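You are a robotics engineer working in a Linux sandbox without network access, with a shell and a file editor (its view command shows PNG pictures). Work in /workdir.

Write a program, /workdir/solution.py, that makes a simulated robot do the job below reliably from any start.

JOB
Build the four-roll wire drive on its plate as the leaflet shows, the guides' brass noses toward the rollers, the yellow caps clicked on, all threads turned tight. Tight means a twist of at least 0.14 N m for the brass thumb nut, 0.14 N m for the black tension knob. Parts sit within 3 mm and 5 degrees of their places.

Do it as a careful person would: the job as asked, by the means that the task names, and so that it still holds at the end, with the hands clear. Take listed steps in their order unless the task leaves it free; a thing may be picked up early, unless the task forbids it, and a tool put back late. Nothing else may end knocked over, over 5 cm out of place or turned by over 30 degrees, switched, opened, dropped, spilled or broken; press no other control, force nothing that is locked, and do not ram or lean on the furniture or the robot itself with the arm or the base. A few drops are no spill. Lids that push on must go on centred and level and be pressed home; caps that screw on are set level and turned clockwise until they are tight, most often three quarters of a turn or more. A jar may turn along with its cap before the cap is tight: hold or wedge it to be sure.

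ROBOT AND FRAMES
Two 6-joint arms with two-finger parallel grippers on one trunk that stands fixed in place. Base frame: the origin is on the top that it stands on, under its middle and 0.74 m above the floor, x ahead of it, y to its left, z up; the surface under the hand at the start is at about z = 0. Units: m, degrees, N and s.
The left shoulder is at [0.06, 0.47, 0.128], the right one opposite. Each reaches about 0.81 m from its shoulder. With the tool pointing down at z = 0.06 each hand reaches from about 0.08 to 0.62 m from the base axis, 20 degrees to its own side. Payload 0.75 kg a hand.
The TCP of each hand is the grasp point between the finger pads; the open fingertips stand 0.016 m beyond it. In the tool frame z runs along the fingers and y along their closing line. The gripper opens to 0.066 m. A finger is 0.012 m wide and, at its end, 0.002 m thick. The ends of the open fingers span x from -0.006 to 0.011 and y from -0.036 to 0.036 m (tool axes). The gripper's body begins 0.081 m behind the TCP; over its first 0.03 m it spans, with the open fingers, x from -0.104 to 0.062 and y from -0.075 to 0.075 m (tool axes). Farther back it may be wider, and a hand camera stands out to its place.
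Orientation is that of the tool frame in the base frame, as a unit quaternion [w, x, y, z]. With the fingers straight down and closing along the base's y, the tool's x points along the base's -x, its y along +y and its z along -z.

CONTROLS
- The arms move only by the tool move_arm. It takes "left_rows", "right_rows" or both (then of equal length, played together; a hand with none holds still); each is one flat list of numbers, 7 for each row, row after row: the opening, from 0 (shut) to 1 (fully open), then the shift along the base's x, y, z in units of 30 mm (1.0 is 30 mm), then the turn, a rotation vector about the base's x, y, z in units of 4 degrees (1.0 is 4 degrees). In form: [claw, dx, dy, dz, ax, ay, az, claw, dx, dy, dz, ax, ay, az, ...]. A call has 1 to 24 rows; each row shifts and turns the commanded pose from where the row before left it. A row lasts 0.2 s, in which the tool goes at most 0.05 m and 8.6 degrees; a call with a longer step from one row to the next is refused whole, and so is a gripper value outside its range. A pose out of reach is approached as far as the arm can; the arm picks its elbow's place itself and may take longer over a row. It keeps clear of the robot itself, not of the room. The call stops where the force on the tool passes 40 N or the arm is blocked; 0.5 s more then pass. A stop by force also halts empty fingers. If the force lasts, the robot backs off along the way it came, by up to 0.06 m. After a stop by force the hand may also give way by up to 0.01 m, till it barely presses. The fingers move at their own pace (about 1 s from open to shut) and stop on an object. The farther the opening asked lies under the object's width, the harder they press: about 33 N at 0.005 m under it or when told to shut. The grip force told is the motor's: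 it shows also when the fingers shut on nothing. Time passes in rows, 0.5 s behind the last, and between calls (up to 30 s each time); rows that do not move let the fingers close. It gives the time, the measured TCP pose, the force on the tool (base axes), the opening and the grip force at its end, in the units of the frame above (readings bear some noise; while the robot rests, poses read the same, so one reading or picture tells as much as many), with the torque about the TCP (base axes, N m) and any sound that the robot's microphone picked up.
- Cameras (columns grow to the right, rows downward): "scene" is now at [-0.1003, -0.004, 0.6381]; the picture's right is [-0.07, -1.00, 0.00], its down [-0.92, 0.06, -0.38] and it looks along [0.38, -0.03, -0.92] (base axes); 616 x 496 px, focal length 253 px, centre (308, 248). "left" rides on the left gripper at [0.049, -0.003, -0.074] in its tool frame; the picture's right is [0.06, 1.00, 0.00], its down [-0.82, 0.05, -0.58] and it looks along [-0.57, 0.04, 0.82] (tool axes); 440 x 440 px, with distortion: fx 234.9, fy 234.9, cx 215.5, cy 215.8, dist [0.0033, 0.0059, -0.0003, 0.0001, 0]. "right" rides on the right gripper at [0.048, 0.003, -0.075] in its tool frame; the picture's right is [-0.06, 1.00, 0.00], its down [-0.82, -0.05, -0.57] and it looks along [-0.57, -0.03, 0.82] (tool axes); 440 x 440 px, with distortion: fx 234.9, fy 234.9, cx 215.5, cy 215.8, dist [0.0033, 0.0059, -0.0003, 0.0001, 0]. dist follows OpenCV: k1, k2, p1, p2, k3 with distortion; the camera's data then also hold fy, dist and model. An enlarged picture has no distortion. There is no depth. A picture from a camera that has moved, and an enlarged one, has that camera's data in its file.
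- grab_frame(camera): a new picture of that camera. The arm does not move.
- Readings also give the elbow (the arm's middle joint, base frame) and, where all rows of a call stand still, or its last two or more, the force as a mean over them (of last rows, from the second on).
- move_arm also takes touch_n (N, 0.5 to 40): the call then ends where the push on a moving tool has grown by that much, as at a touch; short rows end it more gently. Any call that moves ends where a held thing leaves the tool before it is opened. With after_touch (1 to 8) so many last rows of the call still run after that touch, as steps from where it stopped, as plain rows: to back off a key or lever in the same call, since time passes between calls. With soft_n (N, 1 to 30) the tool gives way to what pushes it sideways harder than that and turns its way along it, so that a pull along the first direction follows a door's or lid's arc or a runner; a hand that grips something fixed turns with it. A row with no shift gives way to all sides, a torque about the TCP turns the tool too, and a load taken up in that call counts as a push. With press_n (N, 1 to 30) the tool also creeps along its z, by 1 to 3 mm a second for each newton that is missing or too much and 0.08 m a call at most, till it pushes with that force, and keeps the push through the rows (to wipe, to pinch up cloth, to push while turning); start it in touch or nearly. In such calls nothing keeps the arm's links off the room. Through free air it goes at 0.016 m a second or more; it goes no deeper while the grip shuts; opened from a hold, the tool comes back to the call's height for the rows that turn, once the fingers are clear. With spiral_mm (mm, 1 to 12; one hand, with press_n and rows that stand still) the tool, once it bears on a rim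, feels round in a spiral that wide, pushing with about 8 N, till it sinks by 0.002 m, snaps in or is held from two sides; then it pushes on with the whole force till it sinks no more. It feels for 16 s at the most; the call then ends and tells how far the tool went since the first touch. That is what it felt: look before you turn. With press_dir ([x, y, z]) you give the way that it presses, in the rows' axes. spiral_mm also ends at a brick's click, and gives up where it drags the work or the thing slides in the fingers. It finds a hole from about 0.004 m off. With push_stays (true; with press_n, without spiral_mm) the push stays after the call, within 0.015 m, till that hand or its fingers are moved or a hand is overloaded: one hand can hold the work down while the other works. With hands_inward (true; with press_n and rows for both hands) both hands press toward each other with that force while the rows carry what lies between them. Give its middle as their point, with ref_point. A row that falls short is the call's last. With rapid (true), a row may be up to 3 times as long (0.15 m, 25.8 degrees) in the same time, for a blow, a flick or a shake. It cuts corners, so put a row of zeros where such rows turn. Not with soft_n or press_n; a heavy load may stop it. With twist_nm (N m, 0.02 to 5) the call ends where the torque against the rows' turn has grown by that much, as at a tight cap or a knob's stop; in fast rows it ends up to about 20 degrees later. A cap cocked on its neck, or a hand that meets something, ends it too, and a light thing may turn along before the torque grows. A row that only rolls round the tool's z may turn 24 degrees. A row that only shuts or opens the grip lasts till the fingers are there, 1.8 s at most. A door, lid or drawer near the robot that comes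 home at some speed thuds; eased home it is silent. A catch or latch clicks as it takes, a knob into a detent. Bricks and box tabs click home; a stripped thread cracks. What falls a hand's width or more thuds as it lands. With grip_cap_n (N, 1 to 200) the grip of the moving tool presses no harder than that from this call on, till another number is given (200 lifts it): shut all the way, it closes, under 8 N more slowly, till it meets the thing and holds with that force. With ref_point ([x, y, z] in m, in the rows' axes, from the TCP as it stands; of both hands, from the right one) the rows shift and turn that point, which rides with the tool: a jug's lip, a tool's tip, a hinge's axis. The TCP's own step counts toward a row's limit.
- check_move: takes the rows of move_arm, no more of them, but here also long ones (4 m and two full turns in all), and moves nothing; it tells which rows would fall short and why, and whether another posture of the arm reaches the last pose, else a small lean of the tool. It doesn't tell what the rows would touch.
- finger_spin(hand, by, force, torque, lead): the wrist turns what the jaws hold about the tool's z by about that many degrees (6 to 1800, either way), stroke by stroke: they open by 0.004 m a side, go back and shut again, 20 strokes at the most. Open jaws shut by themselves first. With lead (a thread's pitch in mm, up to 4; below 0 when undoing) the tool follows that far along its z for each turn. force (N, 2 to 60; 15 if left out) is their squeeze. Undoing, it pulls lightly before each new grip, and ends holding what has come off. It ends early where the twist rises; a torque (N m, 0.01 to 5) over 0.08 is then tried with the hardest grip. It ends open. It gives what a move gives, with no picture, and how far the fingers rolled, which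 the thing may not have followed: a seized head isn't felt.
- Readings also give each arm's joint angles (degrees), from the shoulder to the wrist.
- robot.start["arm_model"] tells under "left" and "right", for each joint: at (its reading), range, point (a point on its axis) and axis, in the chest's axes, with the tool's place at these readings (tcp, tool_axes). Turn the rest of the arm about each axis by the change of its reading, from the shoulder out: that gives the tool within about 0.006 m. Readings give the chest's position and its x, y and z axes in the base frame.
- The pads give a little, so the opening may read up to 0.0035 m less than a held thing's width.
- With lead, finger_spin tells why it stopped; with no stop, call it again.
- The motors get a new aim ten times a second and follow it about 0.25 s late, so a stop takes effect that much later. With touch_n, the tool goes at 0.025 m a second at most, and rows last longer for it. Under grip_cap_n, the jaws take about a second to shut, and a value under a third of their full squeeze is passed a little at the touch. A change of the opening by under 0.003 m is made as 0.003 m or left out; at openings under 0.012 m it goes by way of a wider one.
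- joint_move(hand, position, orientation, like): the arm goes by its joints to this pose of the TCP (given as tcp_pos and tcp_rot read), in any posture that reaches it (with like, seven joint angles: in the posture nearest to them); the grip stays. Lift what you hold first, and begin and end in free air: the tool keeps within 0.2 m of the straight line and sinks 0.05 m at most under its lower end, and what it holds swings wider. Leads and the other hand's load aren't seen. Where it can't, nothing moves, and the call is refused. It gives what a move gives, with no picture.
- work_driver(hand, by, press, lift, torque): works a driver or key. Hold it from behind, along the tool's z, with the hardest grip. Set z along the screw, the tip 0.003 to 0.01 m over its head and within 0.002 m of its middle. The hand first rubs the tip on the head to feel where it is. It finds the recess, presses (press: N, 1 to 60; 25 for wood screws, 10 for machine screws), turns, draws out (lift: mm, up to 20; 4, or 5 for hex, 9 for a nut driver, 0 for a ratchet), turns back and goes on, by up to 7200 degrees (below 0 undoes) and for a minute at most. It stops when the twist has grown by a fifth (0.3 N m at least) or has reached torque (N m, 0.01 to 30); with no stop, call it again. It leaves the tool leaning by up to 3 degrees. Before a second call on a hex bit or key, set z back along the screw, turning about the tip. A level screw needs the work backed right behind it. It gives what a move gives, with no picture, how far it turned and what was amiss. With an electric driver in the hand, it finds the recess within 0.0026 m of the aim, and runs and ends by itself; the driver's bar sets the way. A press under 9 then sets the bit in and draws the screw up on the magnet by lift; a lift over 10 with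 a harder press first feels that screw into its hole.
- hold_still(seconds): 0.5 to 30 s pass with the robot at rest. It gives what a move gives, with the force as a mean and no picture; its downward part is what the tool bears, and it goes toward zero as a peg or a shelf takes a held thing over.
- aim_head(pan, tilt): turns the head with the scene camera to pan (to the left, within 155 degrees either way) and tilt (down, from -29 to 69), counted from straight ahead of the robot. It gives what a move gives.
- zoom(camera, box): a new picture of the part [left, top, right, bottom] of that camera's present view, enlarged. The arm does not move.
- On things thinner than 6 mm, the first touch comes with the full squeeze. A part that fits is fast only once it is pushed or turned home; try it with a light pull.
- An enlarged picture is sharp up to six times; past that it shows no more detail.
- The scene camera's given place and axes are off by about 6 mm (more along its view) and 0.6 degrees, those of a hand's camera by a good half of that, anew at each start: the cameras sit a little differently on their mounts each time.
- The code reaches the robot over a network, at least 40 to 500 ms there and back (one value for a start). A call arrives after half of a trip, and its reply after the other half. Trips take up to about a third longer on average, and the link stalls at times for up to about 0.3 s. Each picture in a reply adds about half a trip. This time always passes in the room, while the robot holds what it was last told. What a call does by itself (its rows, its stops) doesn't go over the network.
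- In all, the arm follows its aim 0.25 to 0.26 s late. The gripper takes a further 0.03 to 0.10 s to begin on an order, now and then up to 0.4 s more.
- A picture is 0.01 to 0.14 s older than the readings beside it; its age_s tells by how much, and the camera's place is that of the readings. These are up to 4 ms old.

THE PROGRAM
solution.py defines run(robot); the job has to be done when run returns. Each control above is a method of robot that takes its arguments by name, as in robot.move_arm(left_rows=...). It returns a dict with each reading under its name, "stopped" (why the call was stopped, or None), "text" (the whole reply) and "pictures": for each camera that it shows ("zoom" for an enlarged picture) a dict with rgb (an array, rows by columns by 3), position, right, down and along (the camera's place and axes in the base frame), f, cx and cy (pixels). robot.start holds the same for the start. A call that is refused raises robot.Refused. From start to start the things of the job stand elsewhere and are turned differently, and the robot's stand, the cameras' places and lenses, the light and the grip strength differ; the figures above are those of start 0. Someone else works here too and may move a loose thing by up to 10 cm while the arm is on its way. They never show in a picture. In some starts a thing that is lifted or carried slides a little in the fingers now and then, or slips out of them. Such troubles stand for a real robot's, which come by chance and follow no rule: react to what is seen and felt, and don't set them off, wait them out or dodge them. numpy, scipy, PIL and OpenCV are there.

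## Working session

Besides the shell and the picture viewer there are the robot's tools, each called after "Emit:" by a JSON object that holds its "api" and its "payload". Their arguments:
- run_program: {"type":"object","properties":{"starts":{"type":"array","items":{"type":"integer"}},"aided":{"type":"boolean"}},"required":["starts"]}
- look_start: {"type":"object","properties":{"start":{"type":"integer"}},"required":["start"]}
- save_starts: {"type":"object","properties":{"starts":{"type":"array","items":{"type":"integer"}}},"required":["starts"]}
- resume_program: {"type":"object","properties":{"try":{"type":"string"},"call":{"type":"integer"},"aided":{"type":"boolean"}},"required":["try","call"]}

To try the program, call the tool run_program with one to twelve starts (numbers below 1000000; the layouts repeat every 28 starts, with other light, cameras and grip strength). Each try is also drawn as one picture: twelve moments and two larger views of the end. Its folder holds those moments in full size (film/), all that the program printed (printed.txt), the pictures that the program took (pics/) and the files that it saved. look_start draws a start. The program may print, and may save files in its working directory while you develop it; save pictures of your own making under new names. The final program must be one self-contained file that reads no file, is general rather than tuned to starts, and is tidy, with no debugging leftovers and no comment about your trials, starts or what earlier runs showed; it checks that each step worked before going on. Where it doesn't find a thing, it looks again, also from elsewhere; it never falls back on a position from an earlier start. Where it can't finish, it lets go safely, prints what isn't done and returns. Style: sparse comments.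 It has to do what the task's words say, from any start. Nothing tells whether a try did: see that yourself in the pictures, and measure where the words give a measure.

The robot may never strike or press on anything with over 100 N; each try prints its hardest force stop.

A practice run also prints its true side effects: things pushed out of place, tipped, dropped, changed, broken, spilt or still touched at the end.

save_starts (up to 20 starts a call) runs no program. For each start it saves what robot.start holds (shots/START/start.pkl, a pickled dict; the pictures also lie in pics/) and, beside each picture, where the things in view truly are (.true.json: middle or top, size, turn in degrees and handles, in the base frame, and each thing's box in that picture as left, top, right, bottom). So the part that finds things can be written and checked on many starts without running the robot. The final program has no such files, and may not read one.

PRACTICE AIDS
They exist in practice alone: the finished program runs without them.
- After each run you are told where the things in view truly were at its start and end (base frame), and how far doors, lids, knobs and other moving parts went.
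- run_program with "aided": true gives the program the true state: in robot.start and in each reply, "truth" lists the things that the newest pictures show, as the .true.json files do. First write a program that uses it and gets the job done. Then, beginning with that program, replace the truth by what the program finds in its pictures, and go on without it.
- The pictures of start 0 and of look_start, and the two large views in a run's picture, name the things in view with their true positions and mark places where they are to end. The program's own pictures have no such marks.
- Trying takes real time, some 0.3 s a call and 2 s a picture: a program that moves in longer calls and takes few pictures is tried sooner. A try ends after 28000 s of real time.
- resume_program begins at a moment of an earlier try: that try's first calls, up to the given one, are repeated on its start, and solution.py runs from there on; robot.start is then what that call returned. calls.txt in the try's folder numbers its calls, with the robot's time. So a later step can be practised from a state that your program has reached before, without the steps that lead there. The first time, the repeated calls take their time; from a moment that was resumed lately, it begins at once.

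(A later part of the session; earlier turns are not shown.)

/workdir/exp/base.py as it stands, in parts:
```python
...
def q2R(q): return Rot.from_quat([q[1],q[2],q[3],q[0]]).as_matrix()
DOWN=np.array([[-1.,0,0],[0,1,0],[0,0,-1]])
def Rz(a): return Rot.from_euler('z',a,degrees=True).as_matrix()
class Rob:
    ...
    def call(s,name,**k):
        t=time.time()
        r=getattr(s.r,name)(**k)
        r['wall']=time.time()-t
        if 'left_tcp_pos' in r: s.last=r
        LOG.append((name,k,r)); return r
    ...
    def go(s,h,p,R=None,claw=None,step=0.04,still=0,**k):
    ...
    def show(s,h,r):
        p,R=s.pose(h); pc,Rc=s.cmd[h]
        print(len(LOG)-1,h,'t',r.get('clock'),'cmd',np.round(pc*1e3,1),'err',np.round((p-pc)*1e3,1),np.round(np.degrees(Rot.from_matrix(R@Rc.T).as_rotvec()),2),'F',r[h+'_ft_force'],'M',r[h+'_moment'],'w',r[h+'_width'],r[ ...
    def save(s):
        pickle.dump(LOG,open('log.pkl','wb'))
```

View /workdir/v/c.png

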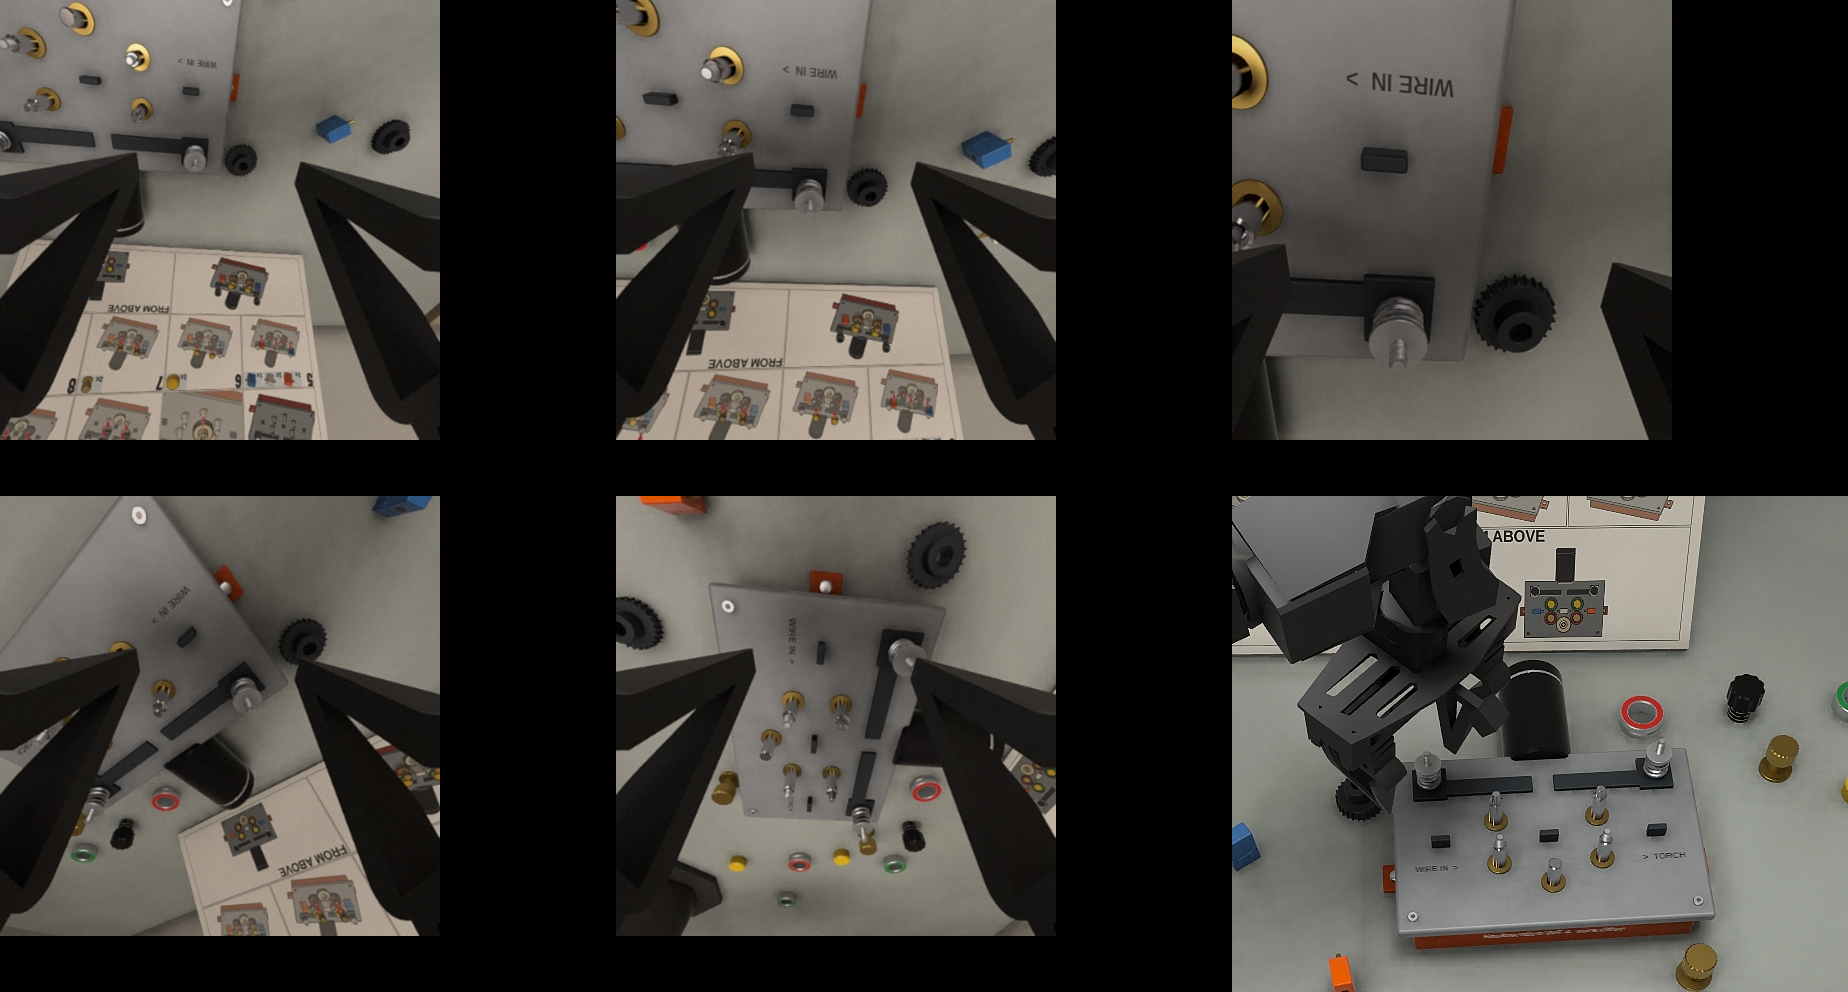

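```bash
cd /workdir && cat > exp/kin.py <<'EOF'
class Kin:
    def __init__(s,m,chest):
        idx=[0,1,3,4,5,6]
        s.at=np.radians(np.array(m['at'])[idx]); s.rng=np.radians(np.array(m['range'])[idx])
        s.pt=np.array(m['point'])[idx]+chest; s.ax=np.array(m['axis'])[idx]; s.ax/=np.linalg.norm(s.ax,axis=1)[:,None]
        s.tcp=np.array(m['tcp'])+chest; s.R=Rot.from_matrix(np.array(m['tool_axes']).T).as_matrix()
    def fk(s,q):
        R=np.eye(3); t=np.zeros(3); A=[];P=[]
        for i in range(6):
            A.append(R@s.ax[i]);P.append(R@s.pt[i]+t)
            Ri=Rot.from_rotvec(s.ax[i]*(q[i]-s.at[i])).as_matrix()
            t=t+R@(s.pt[i]-Ri@s.pt[i]); R=R@Ri
        p=R@s.tcp+t
        J=np.array([np.r_[np.cross(a,p-c),a] for a,c in zip(A,P)]).T
        return p,R@s.R,J
    def ik(s,p,R,q):
        q=q.copy()
        for _ in range(60):
            p1,R1,J=s.fk(q); e=np.r_[p-p1,Rot.from_matrix(R@R1.T).as_rotvec()]
            if np.abs(e).max()<1e-7: break
            d=np.linalg.solve(J.T@J+1e-6*np.eye(6),J.T@e); q+=d*min(1,0.3/np.abs(d).max())
        return q,np.abs(e).max()
EOF
cat exp/base.py exp/kin.py > lib0.py; python3 - <<'EOF'
from lib0 import *
np.set_printoptions(suppress=True,precision=2,linewidth=200)
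L=pickle.load(open('runs/003_start0/log.pkl','rb'))
st=L[0][2]; K=Kin(st['arm_model']['left'],np.array(st['chest position']))
for i,(n,k,r) in enumerate(L):
    if 'left_tcp_pos' in r and (i<24 or i>54):
        q=np.radians(np.array(r['left_joint angles'])[[0,1,3,4,5,6]])
        p,R,J=K.fk(q)
        print(i,np.degrees(q),(p-r['left_tcp_pos'])*1e3,np.degrees(Rot.from_matrix(R@q2R(r['left_tcp_rot']).T).as_rotvec()))
print(L[3][2]['text'])
EOF
```

```text
0 [ 0.3 -3.8 92.9 -0.1 92.1  0.3] [-0.08  0.07 -0.37] [-0.01  0.01  0.05]
1 [ 0.3 -3.8 92.9 -0.1 92.1  0.3] [-0.18  0.07 -0.37] [-0.01  0.01  0.05]
2 [44.9  4.4 82.6 -0.5 93.7 44.6] [-0.02  0.27 -0.15] [-0.07 -0.01  0.12]
3 [ 59.8  49.7  14.5  -0.7 116.7  59.3] [-0.16  0.22  0.47] [-0.05 -0.01  0.08]
5 [ 59.8  49.8  14.3  -0.7 116.7  59.3] [-0.07  0.09 -0.43] [-0.02  0.05  0.08]
6 [ 59.8  49.8  14.3  -0.7 116.7  59.3] [-0.07  0.19 -0.43] [-0.02  0.05 -0.03]
7 [ 59.8  49.9  14.1  -0.7 116.8  59.3] [-0.05  0.16 -0.43] [-0.02  0.05 -0.03]
8 [ 59.8  51.1  12.2  -0.7 117.5  59.3] [ 0.04 -0.06 -0.49] [-0.02  0.06  0.09]
9 [ 59.8  50.8  12.9  -0.7 117.1  59.3] [ 0.04 -0.02  0.36] [-0.02  0.06 -0.03]
10 [ 59.8  51.   12.5  -0.7 117.3  59.3] [-0.04 -0.05  0.35] [-0.02  0.06 -0.03]
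11 [ 59.8  51.   12.5  -0.7 117.3  59.3] [-0.04 -0.05  0.45] [-0.02  0.06 -0.03]
12 [ 59.7  51.7  12.   -0.7 117.4  59.3] [ 0.04  0.14 -0.69] [0.12 0.09 0.07]
13 [ 59.7  51.9  11.8  -0.8 117.6  59.2] [-0.11 -0.12  0.08] [-0.01 -0.11 -0.1 ]
14 [ 59.7  51.7  12.2  -0.8 117.4  59.3] [-0.12 -0.2   0.09] [-0.01 -0.11  0.  ]
15 [ 59.7  51.   13.3  -0.7 117.3  59.3] [-0.41  0.14 -0.25] [-0.02  0.   -0.04]
16 [ 59.7  49.2  17.6  -0.7 114.7  59.3] [-0.19  0.17  0.06] [ 0.01  0.06 -0.07]
17 [ 59.7  47.5  21.6  -0.9 112.6  59.3] [-0.19  0.28 -0.25] [ 0.06 -0.01 -0.02]
18 [ 59.7  46.8  22.8  -0.9 112.   59.4] [0.17 0.18 0.28] [-0.14 -0.07  0.07]
19 [ 59.8  46.4  23.6  -0.9 111.7  59.4] [-0.01  0.36  0.13] [-0.05 -0.02  0.08]
20 [ 59.8  46.4  23.7  -0.9 111.7  59.4] [ 0.    0.41 -0.45] [0.03 0.03 0.08]
21 [ 59.8  46.3  23.7  -0.9 111.7  59.4] [0.04 0.51 0.28] [-0.05 -0.02  0.08]
22 [ 59.8  46.   22.3  -0.9 112.5  59.4] [ 0.38  0.28 -0.13] [-0.03 -0.01  0.1 ]
23 [ 59.8  46.3  22.9  -0.9 112.1  59.4] [ 0.3   0.26 -0.23] [0.06 0.01 0.09]
55 [ 60.7  43.7  28.6  -0.9 109.4  60.2] [-0.05  0.26  0.22] [-0.05  0.06  0.06]
58 [60.7 38.7 51.  -0.9 92.1 60.4] [-0.47 -0.15 -0.14] [ 0.06  0.06 -0.12]
61 [ 60.7  41.1  31.3  -0.3 108.   16.1] [ 0.29  0.43 -0.01] [-0.01 -0.01  0.05]
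64 [60.7 38.3 51.9 -0.2 91.3 16. ] [-0.08 -0.31  0.22] [-0.03  0.12 -0.09]
67 [ 60.6  42.   29.5   0.6 109.  -28.9] [-0.32 -0.36 -0.04] [-0.05 -0.06 -0.05]
70 [ 60.5  38.8  51.    0.7  92.  -29.3] [-0.43  0.13 -0.48] [ 0.13  0.12 -0.09]
73 [ 60.8  44.6  24.7  -1.1 112.2 105. ] [-0.01  0.18 -0.11] [-0.1   0.01  0.09]
76 [ 60.8  39.7  49.8  -1.1  93.1 105.4] [-0.2   0.16 -0.08] [-0.01 -0.02 -0.03]
clock: 5.7
left_tcp_pos: [0.3309, 0.0093, 0.2069]
left_tcp_rot: [0.001, 0.002, 1.0, 0.01]
left_ft_force: [-0.7, 3.6, 0.2]
left_moment: [-0.05, -0.01, -0.08]
left_width: 0.066
left_grip_force: 0.1
left_joint angles: [59.8, 49.7, 0.0, 14.5, -0.7, 116.7, 59.3]
left_elbow: [0.195, 0.239, 0.2759]
left hand out of reach, approached as far as the arm can: row 6 (row 6: the arm is stretched; short by 0.031 m and 0.0 degrees)
right_tcp_pos: [0.3001, -0.419, 0.2519]
right_tcp_rot: [-0.002, 0.002, 1.0, 0.005]
right_ft_force: [2.6, 0.4, 0.8]
right_moment: [-0.02, 0.01, 0.0]
right_width: 0.066
right_grip_force: 0.0
right_joint angles: [11.4, -21.3, 0.0, 107.0, 0.6, 94.4, 11.6]
right_elbow: [0.008, -0.4809, 0.4291]
left joints allow a turn about the tool's z of: [230.0, -110.0]
chest position: [0.0001, 0.0001, 0.1279]
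chest axes: [[1.0, 0.0, 0.0], [0.0, 1.0, 0.0], [0.0, 0.0, 1.0]]
head pan, tilt: [-3.8, 67.5]
```

```bash
cd /workdir && cat >> exp/base.py <<'EOF'
def Ry(a): return Rot.from_euler('y',a,degrees=True).as_matrix()
def tool(yaw,tilt=0): return Rz(yaw)@Ry(-tilt)@DOWN
def proj(p,X):
    d=np.asarray(X)-p['position']; z=d@p['along']
    return np.stack([p['cx']+p['f']*(d@p['right'])/z,p['cy']+p['f']*(d@p['down'])/z],-1)
EOF
cat > exp/e2.py <<'EOF'
def run(robot):
    b=Rob(robot); h='right'
    try:
        b.go(h,[0.3,-0.42,0.25],DOWN)
        for box in ([268,155,371,238],[275,160,326,201],[320,160,371,201],[275,185,326,226],[320,185,371,226]):
            b.call('zoom',camera='scene',box=box)
        for p,yaw,tilt in [([0.31,-0.15,0.2],90,0),([0.31,-0.10,0.17],90,-15),([0.31,-0.10,0.12],90,0),([0.28,-0.08,0.14],45,0),([0.27,-0.05,0.18],0,-15),([0.27,-0.05,0.12],0,0),
                           ([0.30,-0.05,0.12],0,0),([0.25,-0.03,0.13],-30,0),([0.24,-0.06,0.11],0,35),([0.27,-0.13,0.11],60,40),([0.31,-0.17,0.11],90,40),([0.35,-0.1,0.14],130,0),([0.35,-0.06,0.14],180,0)]:
            b.go(h,p,tool(yaw,tilt),still=3)
            b.call('grab_frame',camera=h)
            pic=b.call('zoom',camera=h,box=[0,0,440,440])['pictures']['zoom']
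            u,v=np.clip(proj(pic,[0.31,-0.05,0.05]),90,350)
            b.call('zoom',camera=h,box=[int(u-90),int(v-90),int(u+90),int(v+90)])
        p=np.array([0.30,-0.05,0.115])
        b.go(h,p+[0,0,0.03],tool(60)); b.go(h,p); b.call('grab_frame',camera=h)
        b.show(h,b.call('hold_still',seconds=3)); b.call('grab_frame',camera=h)
        b.show(h,b.call('hold_still',seconds=10)); b.call('grab_frame',camera=h)
        for ax in Rz(60).T:
            for d in [1,1,1,1,1,-1,-1,-1,-1,-1,-1,-1,1,1]:
                p=p+ax*d*0.0015
                b.go(h,p,still=1); b.call('grab_frame',camera=h)
    finally: b.save()
EOF
cat exp/base.py exp/e2.py > solution.py; cat exp/base.py exp/kin.py > lib0.py
```

```text
(no output)
```

Emit:
{"api": "run_program", "payload": {"starts": [0], "aided": true}}

```text
start 0: the program ran to its end; ended at 119 s after 149 calls; force stops 0; side effects: none; picture: runs/004_start0/film.png
truly, at the start (base frame, m): cream drive gear middle [0.284, 0.35, 0.011], turned 120.0 degrees; black hub gear middle [0.349, 0.236, 0.011], turned 141.0 degrees; red feed roller middle [0.457, -0.173, 0.006], turned 170.0 degrees; black hub gear middle [0.165, -0.004, 0.011], turned -100.0 degrees; red feed roller middle [0.306, -0.36, 0.006], turned 38.0 degrees; black hub gear middle [0.391, 0.063, 0.011], turned -35.0 degrees; green pressure roller middle [0.286, -0.496, 0.006], turned -139.0 degrees; black hub gear middle [0.112, 0.064, 0.011], turned -41.0 degrees; green pressure roller middle [0.462, -0.355, 0.006], turned -104.0 degrees; blue inlet guide middle [0.34, 0.159, 0.016], turned 124.0 degrees; white middle guide middle [0.426, 0.211, 0.016], turned -50.0 degrees; orange outlet guide middle [0.225, 0.078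, 0.016], turned -172.0 degrees; brass thumb nut middle [0.401, -0.277, 0.015], turned -102.0 degrees; brass thumb nut middle [0.217, -0.182, 0.015], turned 89.0 degrees; yellow axle cap middle [0.207, -0.37, 0.007], turned 125.0 degrees; yellow axle cap middle [0.372, -0.34, 0.007], turned 112.0 degrees
truly, at the end (base frame, m): cream drive gear middle [0.284, 0.35, 0.011], turned 120.0 degrees; black hub gear middle [0.349, 0.236, 0.011], turned 141.0 degrees; red feed roller middle [0.457, -0.173, 0.006], turned 170.0 degrees; black hub gear middle [0.165, -0.004, 0.011], turned -100.0 degrees; red feed roller middle [0.306, -0.36, 0.006], turned 38.0 degrees; black hub gear middle [0.391, 0.063, 0.011], turned -35.0 degrees; green pressure roller middle [0.286, -0.496, 0.006], turned -139.0 degrees; black hub gear middle [0.112, 0.064, 0.011], turned -41.0 degrees; green pressure roller middle [0.462, -0.355, 0.006], turned -104.0 degrees; blue inlet guide middle [0.34, 0.159, 0.016], turned 124.0 degrees; white middle guide middle [0.426, 0.211, 0.016], turned -50.0 degrees; orange outlet guide middle [0.225, 0.078, 0.016], turned -172.0 degrees; brass thumb nut middle [0.401, -0.277, 0.015], turned -102.0 degrees; brass thumb nut middle [0.217, -0.182, 0.015], turned 89.0 degrees; yellow axle cap middle [0.207, -0.37, 0.007], turned 125.0 degrees; yellow axle cap middle [0.372, -0.34, 0.007], turned 112.0 degrees
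[] 0.7s
116 right t 96.8 cmd [302.6 -51.5 115. ] err [-4.  -2.1 -6.9] [-0.22  1.07  0.  ] F [0.8, 3.3, 1.5] M [-0.04, -0.02, -0.01] w 0.066 0.0 None [] 0.8s
118 right t 98.2 cmd [301.3 -50.8 115. ] err [-2.7 -2.9 -6.9] [-0.22  1.07  0.  ] F [1.7, 2.7, -0.1] M [-0.04, 0.02, -0.05] w 0.066 0.1 None [] 0.8s
120 right t 99.5 cmd [300. -50. 115.] err [-1.4 -3.7 -6.8] [-0.22  1.07  0.  ] F [0.7, 0.9, 0.2] M [-0.03, -0.01, 0.04] w 0.066 0.1 None [] 0.8s
122 right t 100.8 cmd [300.  -50.  116.5] err [-1.5 -3.9 -8.2] [-0.22  1.07  0.  ] F [0.9, 0.6, -1.1] M [0.07, -0.05, 0.01] w 0.066 0.0 None [] 0.8s
124 right t 102.2 cmd [300. -50. 118.] err [-1.7 -4.3 -9.5] [-0.43  1.21  0.  ] F [-1.2, -0.4, -0.7] M [0.03, -0.08, 0.0] w 0.066 0.1 None [] 0.9s
126 right t 103.6 cmd [300.  -50.  119.5] err [-2.1 -4.9 -9.6] [-0.59  1.25  0.  ] F [-1.4, -0.8, -1.7] M [0.03, 0.0, -0.02] w 0.066 0.0 None [] 0.8s
128 right t 105.0 cmd [300. -50. 121.] err [ -2.1  -4.9 -10.1] [-0.59  1.25  0.  ] F [-0.6, -2.3, -2.4] M [0.05, -0.04, 0.01] w 0.066 0.1 None [] 0.9s
130 right t 106.3 cmd [300.  -50.  122.5] err [-1.7 -4.2 -9.1] [-0.43  1.21  0.  ] F [-0.8, -2.1, -0.9] M [0.05, -0.02, 0.02] w 0.066 0.1 None [] 0.9s
132 right t 107.6 cmd [300. -50. 121.] err [-1.5 -3.8 -7.3] [-0.37  1.11  0.  ] F [0.5, 0.8, -0.7] M [-0.12, 0.04, -0.03] w 0.066 0.0 None [] 0.9s
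134 right t 108.9 cmd [300.  -50.  119.5] err [-1.  -2.8 -5.7] [-0.16  0.97  0.  ] F [0.5, 1.2, 0.5] M [-0.02, 0.02, 0.0] w 0.066 0.0 None [] 1.0s
136 right t 110.2 cmd [300. -50. 118.] err [-0.8 -2.3 -4.2] [-0.    0.92  0.  ] F [1.0, 1.1, 1.1] M [-0.02, 0.02, 0.04] w 0.066 0.1 None [] 0.9s
138 right t 111.6 cmd [300.  -50.  116.5] err [-0.4 -1.7 -3.5] [0.21 0.78 0.  ] F [1.5, 2.7, 1.0] M [-0.06, 0.04, 0.03] w 0.066 0.0 None [] 0.8s
140 right t 112.9 cmd [300. -50. 115.] err [-0.2 -1.1 -2. ] [0.37 0.74 0.  ] F [1.1, 1.1, 0.6] M [-0.01, 0.03, 0.02] w 0.066 0.1 None [] 0.9s
142 right t 114.3 cmd [300.  -50.  113.5] err [-0.3 -1.3 -1.6] [0.37 0.74 0.  ] F [0.5, 2.4, 0.2] M [-0.07, 0.0, -0.03] w 0.066 0.1 None [] 0.7s
144 right t 115.6 cmd [300. -50. 112.] err [-0.6 -1.6 -1.6] [0.37 0.74 0.  ] F [1.4, 2.2, 2.0] M [-0.08, 0.01, -0.02] w 0.066 0.1 None [] 0.8s
146 right t 116.9 cmd [300.  -50.  113.5] err [-0.7 -1.7 -3.3] [0.37 0.74 0.  ] F [1.2, 1.2, 1.1] M [-0.02, 0.0, 0.01] w 0.066 0.1 None [] 0.9s
148 right t 118.2 cmd [300. -50. 115.] err [-0.7 -2.3 -4.9] [0.15 0.88 0.  ] F [0.4, 1.3, 0.0] M [0.06, -0.02, -0.02] w 0.066 0.1 None [] 0.8s
```

```bash
cd /workdir && cat > tools.py <<'EOF'
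from lib0 import *
from PIL import Image
np.set_printoptions(suppress=True,precision=2,linewidth=200)
def load(run):
    import glob
    return pickle.load(open(glob.glob(f'/workdir/runs/{run:03d}_*/log.pkl')[0],'rb'))
def pic(e): return list(e[2]['pictures'].values())[0]
def tile(ims,cols,out,labels=None):
    w=max(i.shape[1] for i in ims); h=max(i.shape[0] for i in ims)
    rows=(len(ims)+cols-1)//cols
    o=np.zeros((h*rows,w*cols,3),np.uint8)
    for k,i in enumerate(ims):
        i=np.ascontiguousarray(i).copy()
        if labels is not None: cv2.putText(i,str(labels[k]),(3,14),0,0.5,(255,255,0),1)
        o[(k//cols)*h:(k//cols)*h+i.shape[0],(k%cols)*w:(k%cols)*w+i.shape[1]]=i
    Image.fromarray(o).save('/workdir/v/'+out+'.png')
EOF
python3 - <<'EOF'
from tools import *
L=load(4)
st=L[0][2]; K=Kin(st['arm_model']['right'],np.array(st['chest position']))
for i,(n,k,r) in enumerate(L):
    if 'right_tcp_pos' in r and i>0:
        if 'cmd' in r: c=r['cmd']
        q=np.radians(np.array(r['right_joint angles'])[[0,1,3,4,5,6]])
        qc,_=K.ik(c[1],c[2],q)
        print(i,np.degrees(qc).round(1) if i<62 else np.degrees(qc-q0).round(2),np.degrees(q-qc),((r['right_tcp_pos']-c[1])*1e3))
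        if i<62: q0=qc
ii=[i for i,e in enumerate(L[:60]) if e[0]=='zoom']
print(ii)
tile([pic(L[i])['rgb'] for i in ii[5::2]],5,'a',ii[5::2])
tile([pic(L[i])['rgb'] for i in (42,46,50)],3,'b')
EOF
```

```text
1 [ 11.7 -21.4 107.4   0.   94.   11.7] [-0.14  0.43 -0.75  0.59  0.38  0.01] [1.6 1.5 2.3]
7 [ 52.    9.1  83.7  -0.   87.2 -38. ] [-1.12  0.08  0.37  1.33  0.43 -0.56] [ 0.8 -4.6 -2.5]
11 [ 59.4  27.2  63.7  -7.8 102.  -31.5] [-0.55 -0.11  0.54  1.17  0.17 -0.34] [-1.5 -3.  -1.8]
15 [ 56.   19.3  84.6  -0.   76.2 -34.1] [-0.37  1.05 -0.08  1.02  0.71 -0.62] [-1.6 -1.8 -7.3]
19 [60.6 18.7 81.6  0.  79.8 15.5] [-0.57  0.73  1.14  0.59 -0.3  -0.72] [ -0.2  -4.6 -11.6]
23 [58.1 28.3 59.9 12.9 99.6 59.3] [ 0.33 -0.44  1.3  -0.51 -0.6  -0.1 ] [-2.6 -1.7 -2.9]
27 [63.4 23.7 77.6  0.  78.7 63.4] [-0.03  0.77  0.62 -0.24 -0.4  -0.27] [ 0.  -1.9 -9. ]
31 [60.2 26.6 72.9  0.  80.5 60.2] [ 0.05 -0.43  1.31 -0.24 -0.49  0.21] [-1.3 -3.7 -3. ]
35 [66.6 25.3 73.   0.  81.6 96.6] [ 0.16  0.65  1.36 -0.85 -0.2   0.32] [ -0.9  -5.6 -12.5]
39 [ 80.9  16.5  98.1 -38.6  64.9  97.6] [ 0.27  1.    0.29 -0.45  0.16  0.36] [-1.3 -1.3 -8. ]
43 [ 57.5  -6.7 131.2   5.9  15.7  -7.7] [-0.5   0.15  0.5   5.25  0.21 -5.41] [-3.2 -1.6 -3.8]
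47 [ 34.5  -1.2 124.8  50.4  43.4 -89.5] [-0.58 -0.3   0.81  0.96  1.54 -0.86] [-5.8 -3.3 -0.2]
51 [ 51.9  23.1  74.6  -0.   82.2 -78.1] [-0.43  0.65 -0.63  0.94  1.88  0.22] [-2.6 -2.8 -2.1]
55 [  54.7   30.2   63.1   -0.    86.6 -125.3] [-0.24  1.29 -1.63  0.23  2.77  0.31] [-0.7 -4.  -2.7]
59 [60.3 26.  69.2  0.  84.9  0.2] [-0.56  1.05  0.52  0.9  -0.4  -0.61] [  0.7  -1.1 -11. ]
60 [60.3 26.8 73.5  0.  79.7  0.2] [-0.46 -0.03  0.76  0.9  -0.57 -0.61] [ 0.2 -1.8 -4.1]
62 [-0. -0.  0.  0. -0. -0.] [-0.46 -0.03  0.96  0.9  -0.77 -0.61] [-0.4 -2.3 -4.9]
64 [-0. -0.  0.  0. -0. -0.] [-0.36 -0.03  1.16  0.9  -0.87 -0.51] [-1.  -2.2 -5.7]
66 [-0.    0.31 -0.51 -0.    0.2  -0.  ] [-0.36 -0.34  1.67  0.9  -0.87 -0.51] [-2.05 -3.9  -5.6 ]
68 [-0.    0.63 -1.03 -0.    0.4  -0.  ] [-0.36 -0.66  1.89  0.9  -0.87 -0.51] [-2.2 -4.5 -4.4]
70 [-0.    0.94 -1.55 -0.    0.61 -0.  ] [-0.36 -0.77  1.91  0.8  -0.88 -0.51] [-2.45 -4.6  -3.4 ]
72 [-0.    1.26 -2.08 -0.    0.82 -0.  ] [-0.36 -0.79  1.94  0.8  -0.78 -0.51] [-2.6 -4.8 -3. ]
74 [-0.    1.58 -2.61 -0.    1.03 -0.  ] [-0.36 -0.91  1.97  0.8  -0.89 -0.51] [-2.65 -5.   -2.7 ]
76 [-0.    1.26 -2.08 -0.    0.82 -0.  ] [-0.36 -0.49  1.44  0.8  -0.68 -0.51] [-1.8 -3.6 -2.7]
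78 [-0.    0.94 -1.55 -0.    0.61 -0.  ] [-0.36 -0.17  0.91  0.8  -0.48 -0.51] [-0.95 -2.1  -2.8 ]
80 [-0.    0.63 -1.03 -0.    0.4  -0.  ] [-0.36  0.14  0.89  0.8  -0.57 -0.51] [-1.1 -2.  -5.2]
82 [-0.    0.31 -0.51 -0.    0.2  -0.  ] [-0.36  0.36  0.77  0.8  -0.47 -0.51] [-0.85 -2.   -7.3 ]
84 [ 0. -0.  0. -0. -0.  0.] [-0.36  0.67  0.76  0.8  -0.47 -0.51] [-0.8 -2.  -9.7]
86 [ 0.   -0.31  0.51  0.   -0.2   0.  ] [-0.36  0.78  0.75  0.8  -0.47 -0.51] [ -0.85  -2.   -10.1 ]
88 [ 0.   -0.62  1.01  0.   -0.39  0.  ] [-0.36  0.79  0.65  0.8  -0.37 -0.51] [-0.6 -1.9 -9.9]
90 [ 0.   -0.31  0.51  0.   -0.2   0.  ] [-0.36  0.48  1.15  0.8  -0.57 -0.51] [-1.35 -3.1  -9.8 ]
92 [-0. -0.  0. -0. -0.  0.] [-0.36  0.17  1.56  0.8  -0.67 -0.51] [-2.3 -4.4 -9.4]
94 [ 0.18  0.   -0.    0.    0.    0.18] [-0.54  0.17  1.56  0.8  -0.57 -0.69] [-1.   -5.15 -8.9 ]
96 [ 0.36  0.   -0.01  0.    0.    0.36] [-0.72  0.07  1.47  0.8  -0.57 -0.76] [ 0.3 -5.9 -8.3]
98 [ 0.53  0.01 -0.01  0.    0.01  0.53] [-0.69  0.06  1.48  0.8  -0.57 -0.84] [ 0.4  -5.65 -8.4 ]
100 [ 0.71  0.01 -0.02  0.    0.01  0.71] [-0.77  0.06  1.48  0.8  -0.58 -0.82] [ 0.6 -5.5 -7.8]
102 [ 0.89  0.02 -0.03  0.    0.01  0.89] [-0.65  0.05  1.39  0.8  -0.58 -0.7 ] [ 0.2  -5.25 -7.5 ]
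104 [ 0.71  0.01 -0.02  0.    0.01  0.71] [-0.47  0.06  1.38  0.8  -0.58 -0.52] [-1.1 -4.4 -7.3]
106 [ 0.53  0.01 -0.01  0.    0.01  0.53] [-0.29  0.06  1.38  0.8  -0.57 -0.34] [-2.4  -3.55 -7.1 ]
108 [ 0.36  0.   -0.01  0.    0.    0.36] [-0.12  0.07  1.27  0.8  -0.57 -0.36] [-3.5 -2.7 -7. ]
110 [ 0.18  0.   -0.    0.    0.    0.18] [-0.14  0.07  1.26  0.8  -0.57 -0.29] [-3.4  -2.55 -7.1 ]
112 [ 0. -0.  0. -0. -0.  0.] [-0.06  0.07  1.26  0.8  -0.57 -0.21] [-4.  -2.2 -6.8]
114 [-0.18 -0.    0.   -0.   -0.   -0.18] [-0.08  0.07  1.26  0.8  -0.67 -0.23] [-3.9  -1.95 -6.9 ]
116 [-0.36 -0.    0.   -0.   -0.   -0.36] [-0.01  0.07  1.26  0.8  -0.67 -0.25] [-4.  -2.1 -6.9]
118 [-0.18 -0.    0.   -0.   -0.   -0.18] [-0.18  0.07  1.36  0.8  -0.67 -0.43] [-2.7  -2.95 -6.9 ]
120 [-0. -0.  0. -0. -0.  0.] [-0.36 -0.03  1.36  0.8  -0.67 -0.61] [-1.4 -3.7 -6.8]
122 [-0.   -0.06 -0.2  -0.    0.25 -0.  ] [-0.36  0.03  1.56  0.8  -0.82 -0.61] [-1.5 -3.9 -8.2]
124 [-0.   -0.11 -0.4  -0.    0.51 -0.  ] [-0.36  0.08  1.66  0.8  -0.88 -0.61] [-1.7 -4.3 -9.5]
126 [-0.   -0.17 -0.6  -0.    0.77 -0.  ] [-0.36  0.14  1.66  0.8  -0.73 -0.61] [-2.1 -4.9 -9.6]
128 [-0.   -0.22 -0.81 -0.    1.02 -0.  ] [-0.36  0.19  1.77  0.8  -0.79 -0.61] [ -2.1  -4.9 -10.1]
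130 [-0.   -0.27 -1.01 -0.    1.28 -0.  ] [-0.36  0.24  1.47  0.8  -0.65 -0.51] [-1.7 -4.2 -9.1]
132 [ 0.   -0.22 -0.81 -0.    1.02 -0.  ] [-0.36  0.19  1.17  0.8  -0.39 -0.51] [-1.5 -3.8 -7.3]
134 [ 0.   -0.17 -0.6  -0.    0.77 -0.  ] [-0.36  0.14  0.96  0.8  -0.43 -0.51] [-1.  -2.8 -5.7]
136 [ 0.   -0.11 -0.4  -0.    0.51 -0.  ] [-0.36  0.08  0.76  0.8  -0.38 -0.51] [-0.8 -2.3 -4.2]
138 [ 0.   -0.06 -0.2  -0.    0.26 -0.  ] [-0.36  0.03  0.76  0.8  -0.42 -0.51] [-0.4 -1.7 -3.5]
140 [ 0.  0. -0. -0.  0.  0.] [-0.36 -0.03  0.56  0.8  -0.47 -0.51] [-0.2 -1.1 -2. ]
142 [ 0.    0.06  0.2   0.   -0.25  0.  ] [-0.36 -0.09  0.56  0.8  -0.41 -0.51] [-0.3 -1.3 -1.6]
144 [ 0.    0.12  0.39  0.   -0.51  0.  ] [-0.36 -0.15  0.67  0.8  -0.46 -0.51] [-0.6 -1.6 -1.6]
146 [ 0.    0.06  0.2   0.   -0.25  0.  ] [-0.36 -0.09  0.86  0.8  -0.71 -0.51] [-0.7 -1.7 -3.3]
148 [ 0. -0.  0. -0. -0.  0.] [-0.36 -0.03  1.06  0.8  -0.77 -0.51] [-0.7 -2.3 -4.9]
[2, 3, 4, 5, 6, 9, 10, 13, 14, 17, 18, 21, 22, 25, 26, 29, 30, 33, 34, 37, 38, 41, 42, 45, 46, 49, 50, 53, 54, 57, 58]
```

View /workdir/v/a.png

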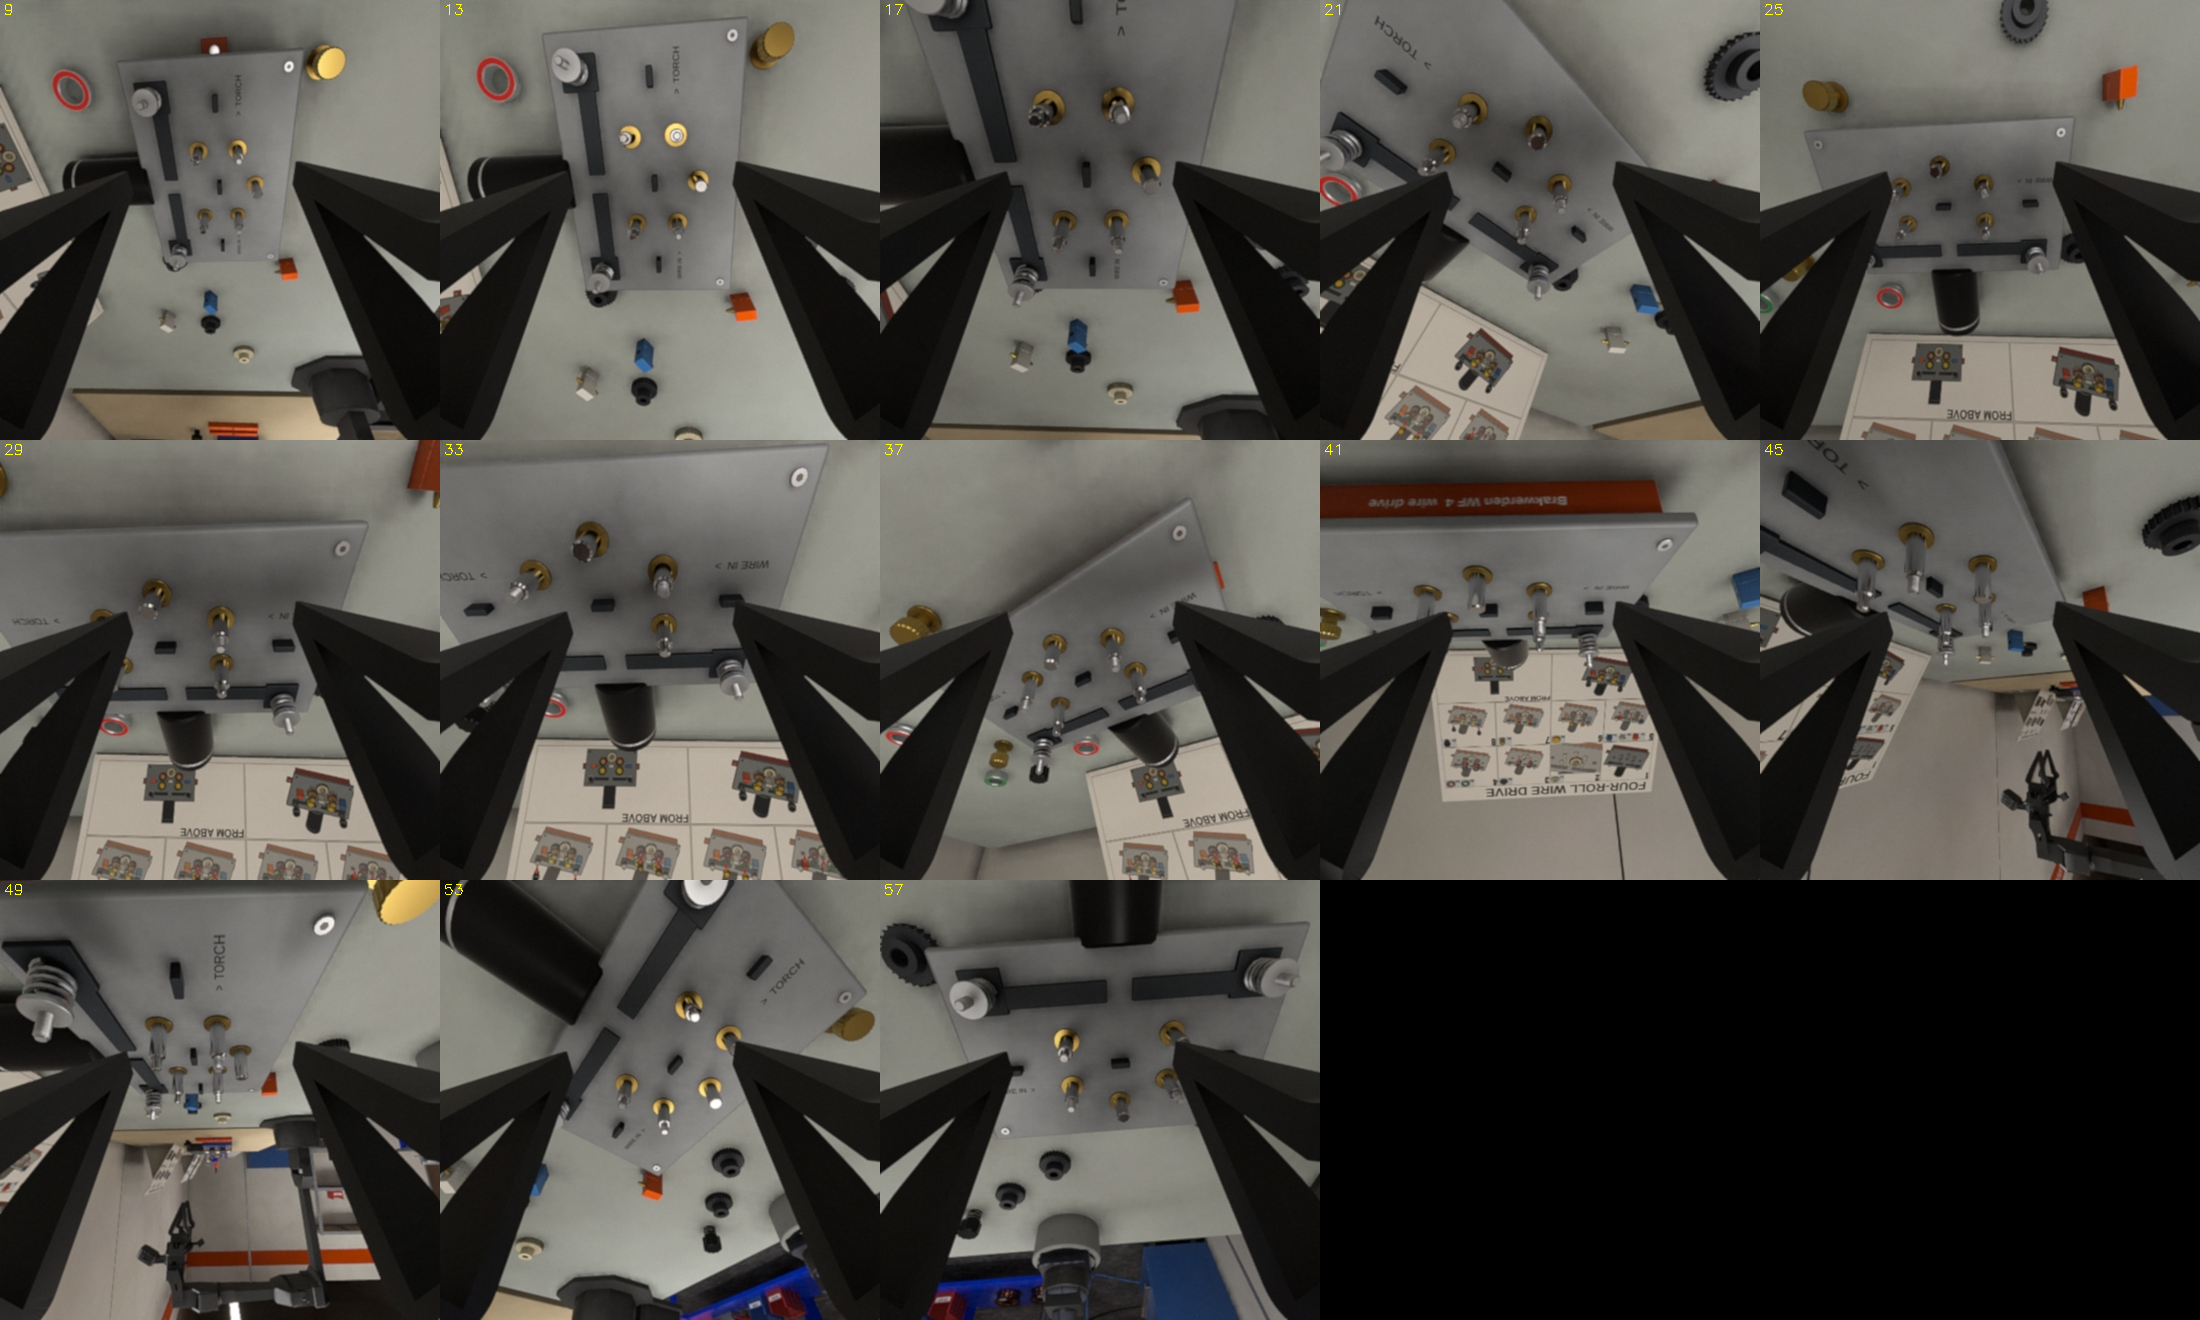

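View /workdir/v/b.png

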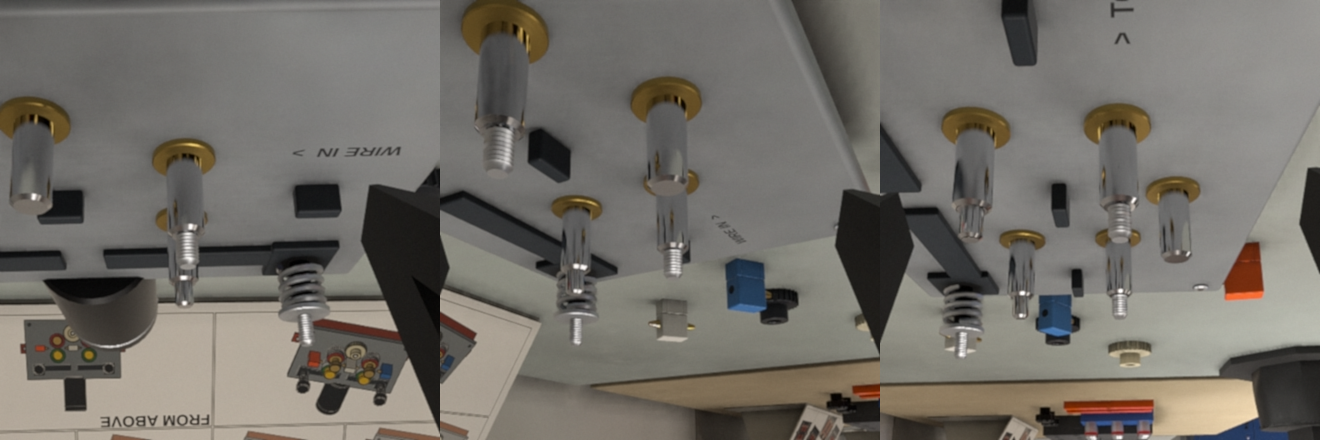

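```bash
cd /workdir && python3 - <<'EOF'
from tools import *
from scipy.optimize import least_squares
L=load(4)
sc=dict(position=np.array([-0.1003,-0.004,0.6381]),right=np.array([-0.0666,-0.9978,0]),down=np.array([-0.9216,0.0615,-0.3832]),along=np.array([0.3823,-0.0255,-0.9237]),f=1255.2,cx=248.5,cy=560.5)
def hit(p,u,v,z):
    d=p['along']+(u-p['cx'])/p['f']*p['right']+(v-p['cy'])/p['f']*p['down']
    return (p['position']+d*(z-p['position'][2])/d[2])*1e3
for z in (0.036,0.044):
  P={n:hit(sc,*uv,z) for n,uv in dict(c1=(116,174),c2=(497,153),c3=(537,371),c4=(124,394),wRL=(250,250),wRR=(381,241),wFL=(255,304),wFR=(389,296),wD=(325,328),tL=(178,281),tM=(320,273),tR=(460,265),sL=(142,373),sR=(514,352),b1=(143,223),b2=(187,221),l1=(298,212),l2=(297,192),b3=(481,207),m1=(262,167),m2=(346,163)).items()}
  o=(P['wRL']+P['wRR']+P['wFL']+P['wFR'])/4; v=P['tL']-P['tR']; a=np.degrees(np.arctan2(-v[0],v[1]))
  print(o,a,{n:tuple(((p-o)@Rz(a))[:2].round(1).tolist()) for n,p in P.items()})
tile([pic(L[i])['rgb'] for i in (3,6)]+[cv2.resize(pic(L[i])['rgb'][30:195,20:225],None,fx=3,fy=3,interpolation=cv2.INTER_NEAREST) for i in (56,57)],2,'b')
EOF
```

```text
[324.78 -72.81  36.  ] 0.058545017428406974 {'c1': (78.0, 114.2), 'c2': (78.2, -114.3), 'c3': (-73.2, -114.8), 'c4': (-72.4, 113.9), 'wRL': (18.2, 38.4), 'wRR': (19.3, -38.0), 'wFL': (-18.9, 38.0), 'wFR': (-18.7, -38.4), 'wD': (-37.5, -0.1), 'tL': (-0.4, 80.9), 'tM': (-0.4, -0.6), 'tR': (-0.4, -81.5), 'sL': (-59.7, 103.6), 'sR': (-60.2, -103.9), 'b1': (41.4, 99.5), 'b2': (41.1, 73.7), 'l1': (43.1, 8.4), 'l2': (57.6, 7.8), 'b3': (39.4, -99.2), 'm1': (77.3, 27.1), 'm2': (76.9, -23.2)}
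[319.13 -71.89  44.  ] 0.05854501742842615 {'c1': (77.0, 112.7), 'c2': (77.2, -112.8), 'c3': (-72.3, -113.3), 'c4': (-71.4, 112.4), 'wRL': (18.0, 37.8), 'wRR': (19.1, -37.5), 'wFL': (-18.6, 37.5), 'wFR': (-18.4, -37.9), 'wD': (-37.0, -0.1), 'tL': (-0.4, 79.8), 'tM': (-0.4, -0.6), 'tR': (-0.4, -80.4), 'sL': (-58.9, 102.2), 'sR': (-59.4, -102.5), 'b1': (40.9, 98.1), 'b2': (40.6, 72.7), 'l1': (42.6, 8.3), 'l2': (56.8, 7.7), 'b3': (38.9, -97.9), 'm1': (76.3, 26.8), 'm2': (75.9, -22.9)}
```

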